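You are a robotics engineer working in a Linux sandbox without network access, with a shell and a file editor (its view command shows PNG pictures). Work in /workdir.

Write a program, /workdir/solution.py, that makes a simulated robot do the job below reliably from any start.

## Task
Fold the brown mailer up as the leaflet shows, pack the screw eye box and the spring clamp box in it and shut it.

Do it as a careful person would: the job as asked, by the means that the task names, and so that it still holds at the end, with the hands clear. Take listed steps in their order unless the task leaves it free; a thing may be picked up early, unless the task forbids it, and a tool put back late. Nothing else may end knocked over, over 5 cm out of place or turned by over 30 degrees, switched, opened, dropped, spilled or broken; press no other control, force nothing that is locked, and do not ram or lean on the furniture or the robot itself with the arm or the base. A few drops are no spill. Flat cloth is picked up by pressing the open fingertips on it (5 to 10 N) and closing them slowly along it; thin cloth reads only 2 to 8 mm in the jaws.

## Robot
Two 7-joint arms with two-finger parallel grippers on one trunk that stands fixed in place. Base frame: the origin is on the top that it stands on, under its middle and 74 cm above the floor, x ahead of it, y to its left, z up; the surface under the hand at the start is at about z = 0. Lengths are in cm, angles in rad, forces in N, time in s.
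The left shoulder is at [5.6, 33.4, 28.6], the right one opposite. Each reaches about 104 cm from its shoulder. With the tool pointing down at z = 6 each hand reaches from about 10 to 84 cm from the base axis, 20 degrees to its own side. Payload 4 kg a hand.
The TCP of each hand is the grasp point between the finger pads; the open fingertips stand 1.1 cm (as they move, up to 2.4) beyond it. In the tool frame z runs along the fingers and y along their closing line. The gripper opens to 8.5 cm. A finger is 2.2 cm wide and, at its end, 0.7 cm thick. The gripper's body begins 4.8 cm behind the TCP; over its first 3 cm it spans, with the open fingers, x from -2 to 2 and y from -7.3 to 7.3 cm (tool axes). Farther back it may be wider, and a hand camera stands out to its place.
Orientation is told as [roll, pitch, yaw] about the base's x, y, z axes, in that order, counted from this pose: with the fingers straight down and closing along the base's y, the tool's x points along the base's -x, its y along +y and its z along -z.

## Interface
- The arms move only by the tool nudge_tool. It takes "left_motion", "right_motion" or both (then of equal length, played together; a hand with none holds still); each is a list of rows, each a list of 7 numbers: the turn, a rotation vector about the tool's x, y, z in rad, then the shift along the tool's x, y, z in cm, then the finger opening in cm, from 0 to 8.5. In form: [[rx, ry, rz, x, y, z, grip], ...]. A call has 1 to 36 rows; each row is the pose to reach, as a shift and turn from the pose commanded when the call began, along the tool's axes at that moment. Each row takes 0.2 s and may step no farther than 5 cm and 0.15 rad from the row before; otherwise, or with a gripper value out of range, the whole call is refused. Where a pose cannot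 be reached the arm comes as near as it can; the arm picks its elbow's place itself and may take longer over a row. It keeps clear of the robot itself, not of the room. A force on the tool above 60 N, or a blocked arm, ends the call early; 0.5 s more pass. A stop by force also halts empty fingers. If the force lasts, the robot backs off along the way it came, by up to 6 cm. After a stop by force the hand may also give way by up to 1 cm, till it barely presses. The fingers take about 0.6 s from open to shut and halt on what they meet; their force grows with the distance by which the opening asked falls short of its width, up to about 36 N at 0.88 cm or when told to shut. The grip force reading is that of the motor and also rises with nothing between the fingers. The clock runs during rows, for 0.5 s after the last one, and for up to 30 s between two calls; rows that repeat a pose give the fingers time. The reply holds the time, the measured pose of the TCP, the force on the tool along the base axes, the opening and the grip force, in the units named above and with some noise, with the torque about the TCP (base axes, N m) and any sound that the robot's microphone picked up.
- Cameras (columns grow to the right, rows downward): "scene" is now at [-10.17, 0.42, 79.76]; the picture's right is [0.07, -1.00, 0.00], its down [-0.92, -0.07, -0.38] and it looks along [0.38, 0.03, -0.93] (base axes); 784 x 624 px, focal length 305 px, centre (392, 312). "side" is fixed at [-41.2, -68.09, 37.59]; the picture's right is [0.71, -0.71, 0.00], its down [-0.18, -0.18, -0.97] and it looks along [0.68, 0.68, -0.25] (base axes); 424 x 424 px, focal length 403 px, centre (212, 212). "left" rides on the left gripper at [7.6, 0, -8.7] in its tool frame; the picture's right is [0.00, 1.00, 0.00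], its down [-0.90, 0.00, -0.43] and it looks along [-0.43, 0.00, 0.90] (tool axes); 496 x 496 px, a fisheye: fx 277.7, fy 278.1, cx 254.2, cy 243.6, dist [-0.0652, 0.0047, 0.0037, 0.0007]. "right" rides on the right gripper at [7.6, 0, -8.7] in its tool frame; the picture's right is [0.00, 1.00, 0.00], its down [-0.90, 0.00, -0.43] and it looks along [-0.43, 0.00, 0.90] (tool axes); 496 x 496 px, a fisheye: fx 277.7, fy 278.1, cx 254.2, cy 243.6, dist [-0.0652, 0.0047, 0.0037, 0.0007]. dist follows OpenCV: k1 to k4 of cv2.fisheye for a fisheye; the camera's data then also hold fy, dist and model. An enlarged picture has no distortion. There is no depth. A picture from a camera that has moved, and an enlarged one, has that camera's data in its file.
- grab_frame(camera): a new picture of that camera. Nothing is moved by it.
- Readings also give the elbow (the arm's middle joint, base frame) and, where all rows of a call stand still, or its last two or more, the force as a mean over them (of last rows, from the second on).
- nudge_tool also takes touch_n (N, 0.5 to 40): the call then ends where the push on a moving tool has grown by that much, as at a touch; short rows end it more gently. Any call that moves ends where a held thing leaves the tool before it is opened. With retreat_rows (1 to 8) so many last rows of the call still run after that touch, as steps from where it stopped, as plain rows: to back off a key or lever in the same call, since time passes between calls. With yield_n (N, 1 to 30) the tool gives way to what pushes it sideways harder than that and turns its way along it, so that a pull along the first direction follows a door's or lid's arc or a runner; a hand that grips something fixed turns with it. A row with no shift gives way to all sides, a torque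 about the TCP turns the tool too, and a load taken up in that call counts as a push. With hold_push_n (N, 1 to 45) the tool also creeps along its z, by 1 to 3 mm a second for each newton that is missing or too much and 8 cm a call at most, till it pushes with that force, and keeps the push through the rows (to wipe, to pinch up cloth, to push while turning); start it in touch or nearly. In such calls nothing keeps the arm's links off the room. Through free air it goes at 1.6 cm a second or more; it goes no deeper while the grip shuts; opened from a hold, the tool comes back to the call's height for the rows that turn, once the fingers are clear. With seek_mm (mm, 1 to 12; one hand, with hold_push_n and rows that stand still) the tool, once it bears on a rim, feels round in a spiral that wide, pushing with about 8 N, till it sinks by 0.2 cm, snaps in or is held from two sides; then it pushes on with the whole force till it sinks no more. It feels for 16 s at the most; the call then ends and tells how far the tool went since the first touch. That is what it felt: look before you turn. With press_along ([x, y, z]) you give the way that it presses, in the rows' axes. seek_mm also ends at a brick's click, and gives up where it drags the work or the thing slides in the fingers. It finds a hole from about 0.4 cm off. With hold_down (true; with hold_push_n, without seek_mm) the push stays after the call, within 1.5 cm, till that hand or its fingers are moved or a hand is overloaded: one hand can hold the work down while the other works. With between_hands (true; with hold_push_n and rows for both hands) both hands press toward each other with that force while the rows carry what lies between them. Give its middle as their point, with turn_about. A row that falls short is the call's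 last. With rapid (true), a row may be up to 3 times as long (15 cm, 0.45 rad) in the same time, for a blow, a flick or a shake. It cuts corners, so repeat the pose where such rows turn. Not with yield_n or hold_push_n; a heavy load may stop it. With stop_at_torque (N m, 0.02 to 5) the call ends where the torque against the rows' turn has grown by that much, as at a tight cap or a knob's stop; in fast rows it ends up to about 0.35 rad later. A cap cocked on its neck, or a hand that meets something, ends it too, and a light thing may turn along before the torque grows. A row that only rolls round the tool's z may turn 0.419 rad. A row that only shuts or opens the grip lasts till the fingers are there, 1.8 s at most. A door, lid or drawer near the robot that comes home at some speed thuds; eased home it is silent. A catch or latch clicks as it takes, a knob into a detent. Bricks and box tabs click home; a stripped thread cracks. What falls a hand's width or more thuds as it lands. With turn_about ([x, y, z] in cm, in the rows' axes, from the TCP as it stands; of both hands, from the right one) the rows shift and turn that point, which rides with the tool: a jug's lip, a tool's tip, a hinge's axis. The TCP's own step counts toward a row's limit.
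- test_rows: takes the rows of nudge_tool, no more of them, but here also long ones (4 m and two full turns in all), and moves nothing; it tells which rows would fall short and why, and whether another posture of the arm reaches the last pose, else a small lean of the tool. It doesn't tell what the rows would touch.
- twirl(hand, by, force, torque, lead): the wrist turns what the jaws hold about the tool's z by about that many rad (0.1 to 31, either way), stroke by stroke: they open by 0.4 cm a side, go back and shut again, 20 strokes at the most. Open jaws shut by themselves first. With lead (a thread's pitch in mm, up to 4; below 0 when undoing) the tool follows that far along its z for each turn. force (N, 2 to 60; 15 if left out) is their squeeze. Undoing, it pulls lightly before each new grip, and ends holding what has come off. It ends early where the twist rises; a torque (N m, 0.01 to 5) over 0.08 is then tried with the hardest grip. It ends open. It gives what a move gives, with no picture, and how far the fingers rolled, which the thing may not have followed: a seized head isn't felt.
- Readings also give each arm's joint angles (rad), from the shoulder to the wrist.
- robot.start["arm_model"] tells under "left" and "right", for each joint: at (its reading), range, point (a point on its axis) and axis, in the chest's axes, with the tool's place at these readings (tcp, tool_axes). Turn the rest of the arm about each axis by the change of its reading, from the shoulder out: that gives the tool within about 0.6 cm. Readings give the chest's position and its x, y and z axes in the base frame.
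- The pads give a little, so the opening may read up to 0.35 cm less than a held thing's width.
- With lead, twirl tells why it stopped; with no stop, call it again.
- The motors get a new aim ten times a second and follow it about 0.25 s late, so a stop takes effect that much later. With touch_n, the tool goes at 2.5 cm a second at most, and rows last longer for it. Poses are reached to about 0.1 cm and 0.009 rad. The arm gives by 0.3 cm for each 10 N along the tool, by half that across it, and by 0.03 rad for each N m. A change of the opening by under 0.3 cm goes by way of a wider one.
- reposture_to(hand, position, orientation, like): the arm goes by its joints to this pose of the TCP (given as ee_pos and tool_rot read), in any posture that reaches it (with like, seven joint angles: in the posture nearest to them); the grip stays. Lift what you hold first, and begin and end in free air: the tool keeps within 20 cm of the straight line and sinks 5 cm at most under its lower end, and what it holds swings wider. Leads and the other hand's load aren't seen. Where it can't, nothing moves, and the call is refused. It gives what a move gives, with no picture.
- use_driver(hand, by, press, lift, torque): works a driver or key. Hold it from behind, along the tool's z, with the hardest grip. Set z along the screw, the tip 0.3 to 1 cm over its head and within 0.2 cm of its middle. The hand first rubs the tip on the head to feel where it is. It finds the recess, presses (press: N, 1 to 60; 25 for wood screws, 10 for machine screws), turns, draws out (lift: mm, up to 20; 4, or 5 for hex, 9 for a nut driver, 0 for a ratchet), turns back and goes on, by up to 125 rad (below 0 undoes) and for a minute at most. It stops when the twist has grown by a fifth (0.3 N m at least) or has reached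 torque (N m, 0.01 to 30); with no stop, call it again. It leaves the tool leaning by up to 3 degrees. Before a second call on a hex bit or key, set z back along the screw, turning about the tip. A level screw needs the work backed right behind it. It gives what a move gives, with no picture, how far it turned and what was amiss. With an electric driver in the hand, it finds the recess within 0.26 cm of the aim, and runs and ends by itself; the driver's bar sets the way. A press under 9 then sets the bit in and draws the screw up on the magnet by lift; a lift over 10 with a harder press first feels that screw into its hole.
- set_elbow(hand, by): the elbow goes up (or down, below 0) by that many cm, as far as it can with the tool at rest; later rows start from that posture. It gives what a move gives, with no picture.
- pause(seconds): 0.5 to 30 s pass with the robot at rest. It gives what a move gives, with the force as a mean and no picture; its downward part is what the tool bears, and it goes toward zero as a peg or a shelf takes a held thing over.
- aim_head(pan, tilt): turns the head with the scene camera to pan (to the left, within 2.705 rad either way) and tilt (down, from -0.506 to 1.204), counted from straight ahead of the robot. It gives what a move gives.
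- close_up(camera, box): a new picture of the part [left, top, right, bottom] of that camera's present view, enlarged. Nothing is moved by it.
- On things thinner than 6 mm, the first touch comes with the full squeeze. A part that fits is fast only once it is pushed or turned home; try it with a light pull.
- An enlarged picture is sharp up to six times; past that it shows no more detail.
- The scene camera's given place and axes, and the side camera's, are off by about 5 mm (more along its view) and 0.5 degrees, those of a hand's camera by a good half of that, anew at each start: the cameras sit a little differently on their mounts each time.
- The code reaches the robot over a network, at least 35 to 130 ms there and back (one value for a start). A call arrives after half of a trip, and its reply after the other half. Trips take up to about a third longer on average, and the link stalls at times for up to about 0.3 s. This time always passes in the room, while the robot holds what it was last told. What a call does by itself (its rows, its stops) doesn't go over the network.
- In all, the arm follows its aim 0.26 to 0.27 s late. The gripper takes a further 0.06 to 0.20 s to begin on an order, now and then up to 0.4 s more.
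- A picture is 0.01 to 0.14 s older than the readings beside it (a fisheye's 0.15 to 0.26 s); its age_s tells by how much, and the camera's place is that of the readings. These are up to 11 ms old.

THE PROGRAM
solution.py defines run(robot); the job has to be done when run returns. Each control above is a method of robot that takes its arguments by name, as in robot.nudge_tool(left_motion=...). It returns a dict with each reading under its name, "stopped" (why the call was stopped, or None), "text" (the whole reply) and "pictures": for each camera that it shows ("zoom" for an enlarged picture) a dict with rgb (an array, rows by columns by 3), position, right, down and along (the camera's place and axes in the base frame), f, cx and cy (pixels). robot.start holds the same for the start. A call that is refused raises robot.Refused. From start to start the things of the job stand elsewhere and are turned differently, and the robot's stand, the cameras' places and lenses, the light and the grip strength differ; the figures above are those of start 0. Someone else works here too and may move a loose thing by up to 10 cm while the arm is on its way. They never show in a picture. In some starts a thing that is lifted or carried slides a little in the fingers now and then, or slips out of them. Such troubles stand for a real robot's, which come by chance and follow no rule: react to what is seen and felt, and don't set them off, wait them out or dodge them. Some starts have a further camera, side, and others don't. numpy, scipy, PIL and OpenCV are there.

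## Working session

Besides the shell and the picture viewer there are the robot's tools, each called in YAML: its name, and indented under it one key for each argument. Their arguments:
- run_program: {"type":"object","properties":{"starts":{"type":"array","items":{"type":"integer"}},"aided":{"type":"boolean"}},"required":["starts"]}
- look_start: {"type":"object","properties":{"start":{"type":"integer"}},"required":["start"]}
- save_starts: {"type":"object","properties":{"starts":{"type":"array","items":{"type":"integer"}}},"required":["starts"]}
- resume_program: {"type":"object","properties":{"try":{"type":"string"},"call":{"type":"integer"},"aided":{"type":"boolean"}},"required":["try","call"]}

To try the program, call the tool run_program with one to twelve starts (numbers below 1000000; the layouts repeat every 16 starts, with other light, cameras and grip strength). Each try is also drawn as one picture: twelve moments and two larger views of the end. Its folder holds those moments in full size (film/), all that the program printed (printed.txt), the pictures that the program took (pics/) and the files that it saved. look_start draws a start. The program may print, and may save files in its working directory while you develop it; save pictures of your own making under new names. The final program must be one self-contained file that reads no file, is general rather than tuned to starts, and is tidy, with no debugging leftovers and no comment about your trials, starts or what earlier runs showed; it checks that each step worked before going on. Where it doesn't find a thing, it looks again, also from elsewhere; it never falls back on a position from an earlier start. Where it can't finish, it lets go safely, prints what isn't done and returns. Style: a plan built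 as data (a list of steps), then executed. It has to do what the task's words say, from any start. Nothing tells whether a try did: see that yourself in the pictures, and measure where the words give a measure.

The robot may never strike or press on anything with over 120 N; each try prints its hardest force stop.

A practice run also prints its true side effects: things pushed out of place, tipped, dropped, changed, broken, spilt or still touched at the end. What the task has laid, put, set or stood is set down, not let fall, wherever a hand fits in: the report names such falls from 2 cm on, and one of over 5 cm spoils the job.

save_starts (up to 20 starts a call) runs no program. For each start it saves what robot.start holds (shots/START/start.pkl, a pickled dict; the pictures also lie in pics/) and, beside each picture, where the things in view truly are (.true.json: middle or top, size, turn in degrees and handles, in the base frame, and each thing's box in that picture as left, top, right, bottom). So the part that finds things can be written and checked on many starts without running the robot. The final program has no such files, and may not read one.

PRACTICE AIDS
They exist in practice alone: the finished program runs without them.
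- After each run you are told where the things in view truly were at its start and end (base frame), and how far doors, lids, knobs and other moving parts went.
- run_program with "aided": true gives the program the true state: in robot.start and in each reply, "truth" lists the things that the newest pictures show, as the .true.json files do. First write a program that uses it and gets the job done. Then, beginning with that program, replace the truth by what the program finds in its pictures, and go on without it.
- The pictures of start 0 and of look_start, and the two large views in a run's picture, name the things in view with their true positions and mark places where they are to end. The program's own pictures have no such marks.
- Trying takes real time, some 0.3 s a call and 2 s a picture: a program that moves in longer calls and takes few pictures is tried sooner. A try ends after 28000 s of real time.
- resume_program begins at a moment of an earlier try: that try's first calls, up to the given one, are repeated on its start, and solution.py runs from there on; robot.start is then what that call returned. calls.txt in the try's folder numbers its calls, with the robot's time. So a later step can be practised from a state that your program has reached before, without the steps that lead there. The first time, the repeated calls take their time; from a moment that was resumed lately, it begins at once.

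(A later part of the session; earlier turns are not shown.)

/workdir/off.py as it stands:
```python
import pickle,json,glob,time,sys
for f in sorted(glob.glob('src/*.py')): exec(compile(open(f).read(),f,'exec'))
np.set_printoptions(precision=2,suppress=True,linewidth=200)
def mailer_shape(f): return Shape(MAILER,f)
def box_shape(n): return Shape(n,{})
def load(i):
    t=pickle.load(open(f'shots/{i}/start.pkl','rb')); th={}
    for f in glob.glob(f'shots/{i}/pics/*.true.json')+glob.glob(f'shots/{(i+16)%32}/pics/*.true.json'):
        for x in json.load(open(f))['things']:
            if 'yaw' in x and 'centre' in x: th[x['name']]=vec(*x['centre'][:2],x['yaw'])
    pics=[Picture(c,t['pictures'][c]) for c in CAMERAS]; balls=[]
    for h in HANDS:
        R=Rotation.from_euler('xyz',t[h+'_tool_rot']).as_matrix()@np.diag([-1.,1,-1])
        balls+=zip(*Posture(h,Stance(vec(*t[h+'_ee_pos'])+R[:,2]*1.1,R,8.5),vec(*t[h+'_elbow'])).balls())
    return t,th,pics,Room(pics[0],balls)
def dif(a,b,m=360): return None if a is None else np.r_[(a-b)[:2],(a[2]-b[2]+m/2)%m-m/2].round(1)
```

```bash
cd /workdir; cat dry.py; cat rp.py
```

```text
exec(open('off.py').read()); import os,hashlib
exec(open('t5.py').read().split("exec(open('off.py').read())")[1].split("if __name__")[0])
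class DryArms(Arms):
    rows=0
    def measured(s,h,g): return opened(s.aim[h],g) if hasattr(s,'aim') else Arms.measured(s,h,g)
    def send(s,rows,rapid=False,**k):
        last=s.aim
        for r in rows:
            for h in r: assert norm(tcp(r[h])-tcp(last[h]))<(15 if rapid else 5) and norm(turn_between(last[h],r[h]))<(25 if rapid else 8.5)
            last=r
        s.aim.update(rows[-1]); s.rows+=len(rows)+3; s.reply=dict(s.reply)
        for h in rows[0]:
            p=Posture(h,s.aim[h]); s.reply[h+'_elbow']=p.limbs[6]; s.reply[h+'_joint angles']=[0]*6+[np.radians(p.last_joint)*(1 if h=='right' else -1)]
        return len(rows)
    def raise_elbow(s,h): pass
    def press(s,g,f): s.play({h:[x] for h,x in g.items()})
    def repose(s,h,g):
        a=s.polar(h); s.aim[h]=g; s.send([{h:g}],1); s.rows+=abs(s.polar(h)-a).max()/4
    def wait(s,t): s.rows+=5*t
    def route(s,h,g,*a):
        m,c=Arms.route(s,h,g,*a); s.note=(h,round(m,1),c[0].round(),c[-1].round()); 
        if m<-0.5:
            P=Posture(h,from_polar(h,np.linspace(c[:-1],c[1:],4,axis=1).reshape(-1,6),4)); b,r=P.balls()
            s.note+=('\n via',c[2].round(),*['\n '+str(np.minimum(x,9).round().astype(int)) for x in (P.slack,P.room_slack(a[0]),ball_gap(b,r,*s.balls(OTHER[h]))+1,(a[1].query(b)[0]-r).min(-1))])
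        if -1.5<m<-0.5: print('   tight',*s.note)
        return m,c
class Dry(Worker):
    def pictures(s,*a): return []
    def locate(s,n,p,shape=None): s.card=Shape(MAILER,s.folds)
    def finish(s,_,task,folds): s.tasks.remove(task); s.folds=folds; s.card=Shape(MAILER,folds)
    def feel(s,*a,**k): pass
    listen=see_packed=feel
    def set_down(s,paths,frame=MAILER): s.move(paths,frame); (h,p),=s.in_world(paths,frame).items(); s.poses[s.holds[h].name]=pose_of(s.holds[h].grip,p[-1]); s.holds={}
    def press(s,paths,push,**k):
        Worker.press(s,paths,push,**k)
        if len(paths)==2: print('  drag',s.poses[MAILER].round(),[paths[h][0].tip for h in paths],[Posture(h,s.arms.aim[h]).room_slack(s.room).round(1) for h in paths])
class R: pass
os.makedirs('/tmp/plans',exist_ok=True); H=hashlib.md5(''.join(open(f).read() for f in sorted(glob.glob('src/[a-e]*.py'))).encode()).hexdigest()[:6]
for i in map(int,sys.argv[1:]):
    t,th,pics,room=load(i); p=th['brown mailer']; room.map_out([to_world(p,o) for o in mailer_shape({}).outlines])
    r=R(); r.start=t; w=Dry(r); w.arms=DryArms(r); w.room=room; w.card=Shape(MAILER,{}); R.Refused=KeyError; w.poses.update({MAILER:p,**{n:th[n] for n in BOXES}}); f=f'/tmp/plans/{i}_{H}'
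    try:
        if not os.path.exists(f):
            P=Planner(room,w.poses,JOB); S=P.plan({}); pickle.dump(S,open(f,'wb')); print(i,round(P.solve(JOB,{})[0][0,P.cell(p)]),show(P,S,p) if os.environ.get('V') else '')
        for a,paths,o in pickle.load(open(f,'rb')): getattr(w,a)(paths,**o)
        w.stand_clear(); print(i,'ok',w.arms.rows//5,'s',flush=True)
    except Trouble as e: print(i,'TROUBLE',w.tasks[:1] and w.tasks[0].name,a,e,*w.arms.note,flush=True)
# python3 rp.py runs/X/stateN.pkl [x y yaw]: plans from a saved state
exec(open('off.py').read()); import faulthandler; faulthandler.dump_traceback_later(100,exit=True)
exec(open('t5.py').read().split("exec(open('off.py').read())")[1].split("if __name__")[0])
def state(f):
    S=pickle.load(open(f,'rb')); r=Room.__new__(Room); r.cells=np.moveaxis(np.indices(r.SIZE,np.float32),0,-1)+r.LOW.astype(np.float32)
    r.sides,r.walls,r.stand=S['room']; r.find_stand=lambda b:None; r.map_out(None); return S,r
if __name__=='__main__':
    S,r=state(sys.argv[1])
    if len(sys.argv)>2: S['poses'][MAILER]=vec(*map(float,sys.argv[2:5]))
    print(S['poses']); P=Planner(r,S['poses'],[t for t in JOB if t.name in S['tasks']]); t=time.time(); print(show(P,P.plan(S['folds']),S['poses'][MAILER]),time.time()-t)
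```

```bash
cd /workdir && ./sm 066 | grep -v "touch" | head -80
```

```text
== runs/066_start32
TROUBLE 152 raise the front wall reach an arm stopped short (out of reach)
== runs/066_start34
   ! 27 stopped in row 13 (left hand): the force on the tool changed by as much as was asked; the commanded pose now lies on the row's line, as far along as the tool got
   ! 307 stopped in row 13 (left hand): the force on the tool changed by as much as was asked; the commanded pose now lies on the row's line, as far along as the tool got
   ! 339 stopped in row 13 (right hand): the force on the tool changed by as much as was asked; the commanded pose now lies on the row's line, as far along as the tool go
TROUBLE 371 fold the flap finish "fold the flap" did not take
TROUBLE 400 fold the flap finish "fold the flap" did not take
TROUBLE 430 fold the flap finish "fold the flap" did not take
TROUBLE 460 fold the flap finish "fold the flap" did not take
TROUBLE 489 fold the flap finish "fold the flap" did not take
END 489 736.3 67 BW=90 FW=90 LBE=90 LFE=90 LIW=96 LOW=90 LWT=83 RBE=90 RFE=90 RIW=98 ROW=90 RWT=81 TF=15
== runs/066_start35
   ! 242 stopped in row 14 (left hand): the force on the tool passed its limit at 64 N (the readings are from after the stop); the commanded pose is now the measured one
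TROUBLE 242 roll in the right wall move an arm stopped short (stopped in row 14 (left hand): the force on the tool passed its limit at 64 N (the readings are from after t
END 465 748.1 61 BW=91 FW=89 LBE=90 LFE=90 LIW=97 LLW=89 LOW=90 LWT=82 L=91 RBE=90 RFE=90 RIW=96 RLW=89 ROW=90 RWT=83 TF=88
== runs/066_start36
END 543 857.4 53 BW=91 FW=89 LBE=90 LFE=90 LIW=98 LLW=89 LOW=90 LWT=81 L=91 RBE=90 RFE=90 RIW=96 RLW=89 ROW=90 RWT=83 TF=88
== runs/066_start37
TROUBLE 67 raise the back wall finish "raise the back wall" did not take
TROUBLE 308 pack the spring clamp box feel the spring clamp box is not between the fingers
   REFUSED 393 nudge_tool row 1 steps farther than a row can; nothing moved
TROUBLE 400 tuck in the wings park an arm's way is blocked
TROUBLE 401 tuck in the wings park an arm's way is blocked
TROUBLE 402 tuck in the wings park an arm's way is blocked
END 402 664.0 63 BW=89 FW=90 LBE=90 LFE=90 LIW=96 LLW=32 LOW=90 LWT=83 RBE=90 RFE=90 RIW=97 RLW=35 ROW=90 RWT=82 TF=15
== runs/066_start38
END 429 698.6 36 BW=91 FW=89 LBE=90 LFE=90 LIW=97 LLW=89 LOW=90 LWT=82 L=91 RBE=90 RFE=90 RIW=97 RLW=89 ROW=90 RWT=82 TF=88
== runs/066_start39
   unseen 0 spring clamp box (np.int64(27), 63, 0)
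TROUBLE 44 raise the front wall press a hand found nothing to press on
END 376 635.4 66 BW=91 FW=89 LBE=90 LFE=90 LIW=98 LLW=89 LOW=90 LWT=81 L=91 RBE=90 RFE=90 RIW=98 RLW=89 ROW=90 RWT=82 TF=88
== runs/066_start40
TROUBLE 39 raise the front wall press a hand found nothing to press on
END 406 676.7 58 BW=91 FW=89 LBE=90 LFE=90 LIW=97 LLW=89 LOW=90 LWT=82 L=91 RBE=90 RFE=90 RIW=95 RLW=89 ROW=90 RWT=84 TF=88
== runs/066_start43
TROUBLE 88 raise the back wall finish "raise the back wall" did not take
END 427 710.6 50 BW=91 FW=89 LBE=90 LFE=90 LIW=96 LLW=89 LOW=90 LWT=83 L=91 RBE=90 RFE=90 RIW=98 RLW=89 ROW=90 RWT=81 TF=88
== runs/066_start47
END 454 745.6 41 BW=91 FW=88 LBE=90 LFE=90 LIW=97 LLW=89 LOW=90 LWT=82 L=91 RBE=90 RFE=90 RIW=97 RLW=89 ROW=90 RWT=82 TF=88
```

```bash
cd /workdir && grep -a "out of reach\|heard" runs/06[56]_start*/log.txt | cut -c1-260 | head -90
```

```text
runs/065_start12/log.txt:   ! 192 heard: click, click
runs/065_start12/log.txt:   ! 244 heard: click, click
runs/065_start21/log.txt:   ! 180 heard: click, click
runs/065_start21/log.txt:   ! 228 heard: click, click
runs/065_start4/log.txt:   ! 41 right hand out of reach, approached as far as the arm can: row 1 (row 1: the arm would meet the robot's body; short by 0.3 cm and 0.0 rad)
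runs/066_start32/log.txt:   ! 152 left hand out of reach, approached as far as the arm can: row 4 (row 4: the arm would meet the other arm; short by 2.6 cm and 0.052 rad)
runs/066_start32/log.txt:TROUBLE 152 raise the front wall reach an arm stopped short (out of reach)
runs/066_start34/log.txt:   ! 237 heard: click, click
runs/066_start34/log.txt:   ! 274 heard: click, click
runs/066_start35/log.txt:   ! 270 heard: click, click
runs/066_start35/log.txt:   ! 309 heard: click, click
runs/066_start36/log.txt:   ! 337 heard: click, click
runs/066_start36/log.txt:   ! 374 heard: click, click
runs/066_start37/log.txt:   ! 216 heard: click, click
runs/066_start37/log.txt:   ! 255 heard: click, click
runs/066_start37/log.txt:   ! 390 right hand out of reach, approached as far as the arm can: row 4 (row 4: joint 7 at its end (1 is at the shoulder); short by 0.4 cm and 0.157 rad)
runs/066_start37/log.txt:   ! 395 right hand out of reach, approached as far as the arm can: row 5 (row 5: joint 7 at its end (1 is at the shoulder); short by 1.8 cm and 0.0 rad)
runs/066_start37/log.txt:   ! 397 right hand out of reach, approached as far as the arm can: row 6 (row 6: joint 6, 7 at its end (1 is at the shoulder); short by 1.8 cm and 0.0 rad)
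runs/066_start37/log.txt:   ! 398 right hand out of reach, approached as far as the arm can: row 5 (row 5: joint 6, 7 at its end (1 is at the shoulder); short by 0.9 cm and 0.0 rad)
runs/066_start37/log.txt:   ! 399 right hand out of reach, approached as far as the arm can: row 6 (row 6: joint 6, 7 at its end (1 is at the shoulder); short by 1.8 cm and 0.0 rad)
runs/066_start38/log.txt:   ! 239 heard: click, click
runs/066_start38/log.txt:   ! 272 heard: click, click
runs/066_start39/log.txt:   ! 198 heard: click, click
runs/066_start39/log.txt:   ! 237 heard: click, click
runs/066_start40/log.txt:   ! 208 heard: click, click
runs/066_start40/log.txt:   ! 243 heard: click, click
runs/066_start43/log.txt:   ! 238 heard: click, click
runs/066_start43/log.txt:   ! 275 heard: click, click
runs/066_start47/log.txt:   ! 250 heard: click, click
runs/066_start47/log.txt:   ! 293 heard: click, click
```

```bash
cd /workdir && ./ln 066 37 45 70; echo; ./ln 066 43 72 90; echo; ./ln 066 38 75 100; echo; ./ln 066 35 228 246
```

```text
#47 press L[2.3 -9 0.1] F[0 -15 1] g3.8 
#48 L[2.2 -7.3 4] F[-1 -11 5] g3.8 FW=45 
#49 L[5.2 -4.5 4] F[-1 -5 -1] g3.6 FW=78 
#50 L[5.2 -5.4 1.5] F[1 0 3] g0.3 FW=90 
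 ! 51 stopped in row 3 (right hand): the held thing left the tool; the commanded pose is now the measured one
#52 R[-2 2.9 9.2] g6.5 
#52 take L[5.2 -5.4 1.5] F[-1 -1 4] g0.3 gf25 
#52 finish raise the front wall 274/302,0.01
#54 carry err[-0.4 -0.1 0.3] 
#55 reach R[-10.8 16.7 8.9] g8.5 
#58 look err[-0.2 0.3 0.4] 345/373,0.00
#59 R[-10.4 17.6 9] g8.5 L[5.3 -5.4 2.7] F[-1 0 2] g0.3 err[-0.3 0.5 -0.6] ROW=3 RWT=4 
#60 R[-10.7 15.7 2.8] g8.5 
#61 R[-10.2 14.5 7.7] g8.5 L[5.3 -5.3 1.6] F[-2 0 5] g0.3 RWT=1 
#62 R[-10.2 -0.9 20.3] g5.0 
#64 R[-10.2 17.4 14] g8.5 
TROUBLE 67 raise the back wall finish "raise the back wall" did not take
#67 finish raise the back wall 364/425,0.00

#72 L[5.6 -5.5 1.5] g0.4 FW=87 
#72 take L[5.6 -5.5 1.5] g0.4 gf4 
#76 reach R[-10.1 16.8 9.1] g8.5 
#79 look err[0 -0.1 -0.4] 324/361,0.00
#80 R[-10.4 17 9] g8.5 L[5.5 -5.5 2.7] g0.3 BW=3 FW=84 
#81 R[-10.4 15.2 2.7] g8.5 
#82 R[-10.1 14.2 7.6] g8.5 L[5.6 -5.6 1.4] F[1 0 2] g0.5 BW=0 FW=86 
#83 R[-10.1 -1.5 20.3] g5.0 
#85 R[-10 16.8 13.9] g8.5 
TROUBLE 88 raise the back wall finish "raise the back wall" did not take
#88 finish raise the back wall 340/367,0.00

#76 press R[-2.8 -10 0.2] F[1 0 3] g3.5 
#79 press R[-2.9 -8.9 0.2] F[-1 -12 2] g3.8 
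#80 R[-2.8 -7.4 3.9] F[-2 -11 4] g3.8 FW=44 
#81 R[-5.6 -4.7 3.9] F[-1 -6 0] g3.6 FW=75 
#82 R[-5.5 -5.4 1.3] F[4 0 1] g0.3 FW=90 
 ! 83 stopped in row 3 (left hand): the held thing left the tool; the commanded pose is now the measured one
#84 L[1.9 2.8 8.9] g6.5 
#84 take R[-5.5 -5.4 1.4] g0.3 gf20 
#84 finish raise the front wall 521/538,0.01
#88 carry err[-0 0.1 0.1] 
#89 R[-5.4 -8.2 9] g5.0 err[-0.1 -1.3 0.1] FW=51 
#93 reach L[5.5 -9.2 9] g7.5 err[-0.1 -1.3 0.1] 
#96 look err[-0.1 0.1 -0.4] 355/368,0.00
#97 L[5.5 -5.5 1.5] F[0 -1 2] g0.3 FW=89 
#97 take L[5.5 -5.5 1.5] F[0 -1 2] g0.3 gf5 

#230 finish fold in the right ears 312/328,0.00
#232 carry err[0.1 -0 0.6] 
#233 reach L[16.3 10.2 11.9] 
#236 look err[0.1 0.1 0.4] 361/388,0.00
#237 L[22.6 0.2 6.6] BW=92 
#238 L[21.7 -0.2 2.4] R[-5.7 -5.4 3.6] g0.3 FW=83 
#239 L[20.8 -0.2 3] 
#240 L[19.4 -0.2 3.3] F[2 0 0] R[-5.5 -5.5 1.4] F[-2 1 0] g0.3 FW=89 RIW=10 ROW=19 RWT=11 
#241 L[10.8 -0 9.3] RIW=6 ROW=84 RWT=7 
 ! 242 stopped in row 14 (left hand): the force on the tool passed its limit at 64 N (the readings are from after the stop); the commanded pose is now the measured one
TROUBLE 242 roll in the right wall an arm stopped short (stopped in row 14 (left hand): the force on the tool passed its limit at 64 N (the readings are from after the stop); the commanded pose is now
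#242 L[10.1 -0.8 4.2] F[-3 0 13] g2.1 BW=90 RIW=1 ROW=74 RWT=36 
 seen/true ROW 65/46 RWT 0/33
```

```bash
cd /workdir && for s in 34 35 36 37 38 39 40 43 47; do echo == $s; grep -a -A6 " take " runs/066_start$s/log.txt | grep -a " take " | sed -E 's/ +/ /g' | cut -c1-110; done; ./ln 066 38 97 112; ./ln 066 43 88 125
```

```text
== 34
#15 t51 take L[-0.2 0. 3.9] F[ 0 0 -1] g4.6 gf26 
#104 t180 take L[ 5.4 -5.3 1.5] F[0 0 1] g0.3 gf23 
#153 t260 take L[ 5.5 -5.3 1.6] F[-1 0 0] g0.3 gf23 
#188 t316 take R[-5.5 -5.4 1.4] F[2 0 3] g0.3 gf23 
#255 t428 take L[ 5.5 -5.4 1.4] F[-1 0 0] g0.3 gf23 
#295 t487 take L[ 1.1 -0. 4.1] F[0 0 0] g4.6 gf25 
#326 t524 take R[ 1.4 -0. 4.1] F[ 0 -1 0] g4.2 gf25 
#352 t551 take R[-5.6 -5.3 2.9] F[ 0 0 -1] g0.3 gf23 
#384 t596 take R[-5.4 -5.4 3. ] F[0 0 3] g0.3 gf23 
#413 t635 take R[-5.2 -5.4 3. ] F[0 0 2] g0.3 gf23 
#443 t676 take R[-5.4 -5.4 3.2] F[-1 1 1] g0.3 gf24 
#473 t716 take R[-5.5 -5.5 3.1] F[0 0 1] g0.3 gf23 
== 35
#112 t185 take R[-5.8 -5.5 1.4] F[-1 1 2] g0.3 gf35 
#161 t262 take L[ 5.5 -5.4 1.3] F[0 0 0] g0.3 gf35 
#206 t349 take R[-5.4 -5.4 1.3] F[0 0 0] g0.3 gf35 
#256 t439 take R[-5.6 -5.4 1.5] F[0 0 1] g0.3 gf35 
#294 t502 take R[ 5.3 -5.4 1.4] F[1 1 0] g0.3 gf35 
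#331 t565 take L[1.1 0. 3.9] F[ 0 0 -2] g4.6 gf36 
#363 t604 take R[ 1.5 -0. 4.1] F[1 0 0] g4.2 gf33 
#386 t629 take R[-5.4 -5.4 3. ] F[-1 -2 -1] g0.3 gf35 
== 36
#14 t48 take L[-1.2 -0.1 4. ] F[-1 1 -1] g4.6 gf24 
#201 t329 take R[-5.5 -5.4 1.4] F[1 0 1] g0.3 gf20 
#254 t412 take L[ 5.5 -5.4 1.4] F[0 0 1] g0.3 gf20 
#298 t497 take R[-5.4 -5.4 1.4] F[-1 0 2] g0.3 gf20 
#355 t586 take L[ 5.5 -5.3 1.4] F[-1 -1 0] g0.3 gf20 
#396 t651 take L[-1.1 -0. 4. ] F[0 0 0] g4.6 gf22 
#427 t683 take L[1.2 0. 4. ] F[ 0 0 -2] g4.2 gf22 
#458 t720 take R[ 5.7 -5.4 3.1] F[0 1 2] g0.3 gf21 
== 37
#12 t45 take R[-1.5 0. 4. ] F[ 0 0 -1] g4.2 gf26 
#52 t102 take L[ 5.2 -5.4 1.5] F[-1 -1 4] g0.3 gf25 
#81 t154 take L[ 5.3 -5.5 1.5] F[1 0 0] g0.3 gf9 
#139 t246 take L[ 5.5 -5.4 1.5] F[0 0 0] g0.3 gf2 
#176 t312 take R[-5.5 -5.5 1.4] F[0 0 1] g0.3 gf25 
#241 t418 take R[ 5.3 -5.5 1.4] F[-1 0 -1] g0.3 gf25 
#281 t490 take L[-1.1 -0. 3.9] F[ 1 0 -2] g4.6 gf28 
#308 t519 take R[10.1 -1.3 4.2] F[1 0 1] g3.2 gf0 err[ 8.7 -1.4 0.8] 
#322 t539 take R[1.2 0. 3.8] F[ 0 -1 -1] g4.2 gf26 
#347 t571 take R[-5.4 -5.4 3.1] F[-1 0 0] g0.3 gf25 
== 38
#14 t44 take R[-1.4 0. 4. ] F[ 1 1 -1] g4.6 gf24 
#43 t85 take L[ 0.1 -0. 4. ] F[0 0 0] g4.2 gf22 
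#84 t151 take R[-5.5 -5.4 1.4] F[1 0 0] g0.3 gf20 
#97 t172 take L[ 5.5 -5.5 1.5] F[ 0 -1 2] g0.3 gf5 
#149 t268 take R[ 5.5 -5.4 1.3] F[1 0 1] g0.2 gf21 
#195 t349 take R[-5.6 -5.4 1.4] F[-1 0 0] g0.3 gf21 
#255 t446 take L[ 5.5 -5.5 1.5] F[1 0 2] g0.3 gf21 
#296 t513 take R[-1.2 0. 3.9] F[ 1 0 -1] g4.6 gf22 
#326 t550 take L[1.3 0. 3.9] F[0 0 0] g4.2 gf23 
#352 t581 take L[ 5.5 -5.4 3. ] F[ 0 -1 2] g0.3 gf21 
== 39
#70 t148 take L[ 5. -5.4 1.4] F[-1 0 2] g0.3 gf28 
#120 t233 take L[ 5.5 -5.4 1.4] F[0 0 0] g0.3 gf28 
#153 t290 take R[-5.5 -5.3 1.2] F[ 0 0 -1] g0.3 gf28 
#217 t409 take L[ 5.3 -5.4 1.5] F[ 1 -1 3] g0.2 gf28 
#256 t469 take R[ 1.2 -0. 4.2] F[-1 0 0] g4.6 gf29 
#283 t499 take R[-1.3 -0. 3.9] F[ 0 0 -1] g4.2 gf28 
#304 t523 take L[ 5.4 -5.4 2.8] F[ 1 -2 0] g0.3 gf29 
== 40
#69 t154 take L[ 5.6 -5.4 1.5] F[-1 0 3] g0.3 gf20 
#121 t240 take R[-5.4 -5.5 1.5] F[0 0 1] g0.3 gf20 
#166 t324 take L[ 5.3 -5.4 1.6] F[ 1 -1 6] g0.3 gf20 
#224 t415 take R[-5.6 -5.4 1.4] F[ 0 0 -1] g0.3 gf20 
#266 t484 take R[-1.2 0. 4.1] F[ 1 0 -1] g4.6 gf24 
#297 t520 take R[-0.9 -0. 3.9] F[0 0 0] g4.2 gf21 
#327 t559 take R[-5.5 -5.3 3. ] F[-2 0 3] g0.3 gf20 
== 43
#15 t44 take R[-1.1 0. 4. ] F[ 0 0 -1] g4.6 gf34 
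#59 t118 take L[-5.5 -5.4 1.5] F[ 1 -1 8] g0.3 gf32 
#72 t145 take L[ 5.6 -5.5 1.5] F[1 0 1] g0.4 gf4 
#102 t198 take L[ 5.5 -5.5 1.5] F[1 1 2] g0.3 gf8 
#152 t279 take R[-5.7 -5.3 1.4] F[0 0 0] g0.3 gf32 
#201 t368 take L[ 5.6 -5.4 1.4] F[-1 0 0] g0.3 gf32 
#254 t455 take R[-5.4 -5.4 1.5] F[-1 -1 0] g0.3 gf32 
#293 t522 take R[-1.2 0. 4.1] F[ 1 0 -1] g4.6 gf34 
#325 t559 take R[-1.3 -0. 3.9] F[ 0 0 -1] g4.2 gf32 
#352 t592 take R[-5.5 -5.4 3.2] F[-1 0 2] g0.3 gf32 
== 47
#17 t54 take R[ 0.2 -0. 3.9] F[-1 1 -2] g4.6 gf25 
#45 t102 take L[1.4 0. 4.1] F[ 0 -1 0] g4.2 gf23 
#95 t188 take L[ 5.5 -5.4 1.6] F[ 1 -2 4] g0.3 gf22 
#104 t205 take R[-5.6 -5.5 1.4] F[0 0 1] g0.3 gf13 
#156 t290 take R[-5.7 -5.4 1.5] F[0 0 1] g0.3 gf22 
#199 t357 take L[ 5.4 -5.4 1.5] F[0 0 1] g0.3 gf22 
#273 t483 take R[-5.3 -5.4 1.5] F[ 0 0 -1] g0.3 gf21 
#312 t542 take R[-1.1 -0. 4. ] F[ 0 0 -2] g4.6 gf25 
#341 t573 take L[ 1.4 -0. 3.9] F[0 1 0] g4.2 gf23 
#371 t606 take L[-5.5 -5.4 3. ] F[ 0 -1 1] g0.3 gf22 
#97 L[5.5 -5.5 1.5] F[0 -1 2] g0.3 FW=89 
#97 take L[5.5 -5.5 1.5] F[0 -1 2] g0.3 gf5 
#101 reach R[-10.1 16.8 9] g8.5 
#104 look err[-0.1 0.1 -0.3] 343/363,0.00
#105 R[-10.4 17.3 9] g8.5 L[5.5 -5.4 2.7] F[-1 1 2] g0.3 FW=86 ROW=3 
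#106 R[-10.7 16.1 2.8] F[-1 5 0] g8.5 err[-0.5 0.6 -0.3] BW=3 RBE=3 
#107 R[-10.6 15.1 7.7] F[-2 3 1] g8.5 L[5.4 -5.3 1.4] F[2 -4 4] g0.3 err[-0.3 0.6 -0.3] BW=9 FW=97 L=7 
#108 R[-10.1 1.4 20.2] F[0 2 2] g5.1 err[0.1 2.4 -2.3] BW=30 FW=139 LFE=-8 L=11 RFE=-8 
#110 R[-10.2 17 14] g8.5 BW=7 FW=90 LFE=-1 L=-1 RFE=-2 
#88 finish raise the back wall 340/367,0.00
#98 reach L[5.4 -7.9 8.8] g7.5 FW=51 
#101 look err[-0 0 0.1] 425/447,0.01
#102 L[5.5 -5.5 1.5] F[1 1 2] g0.3 FW=89 
#102 take L[5.5 -5.5 1.5] F[1 1 2] g0.3 gf8 
#104 carry err[0 0.1 0.2] 
#105 reach R[-10.3 16.9 9.2] g8.5 
#108 look err[0 0.1 -0.3] 341/348,0.00
#109 R[-10.4 16.9 9.1] g8.5 L[5.6 -5.4 2.7] g0.3 ROW=3 RWT=3 
#110 R[-10.3 15.9 2.9] F[-2 3 -1] g8.5 
#111 R[-10.1 14.7 7.8] F[-1 4 -1] g8.5 L[5.5 -5.4 1.5] F[2 -3 3] g0.3 BW=8 FW=100 L=6 
#112 R[-10.1 1 20.3] F[0 2 2] g5.0 err[0.1 2.2 -2.3] BW=35 FW=139 LFE=-6 L=11 RFE=-6 
#114 R[-10.1 16.9 14.3] F[-2 0 1] g8.5 BW=11 FW=90 LFE=-1 L=-1 RFE=-2 
#117 finish raise the back wall 349/363,0.00
#118 L[5.6 -7 9] g5.0 FW=79 
#120 reach R[-9.7 22.8 7.1] L[18.9 -0.1 4] g7.6 
#123 look err[-0 -0 0.1] 177/201,0.00
#124 R[-9.8 22.9 1] L[19.1 0 1.4] g7.6 
```

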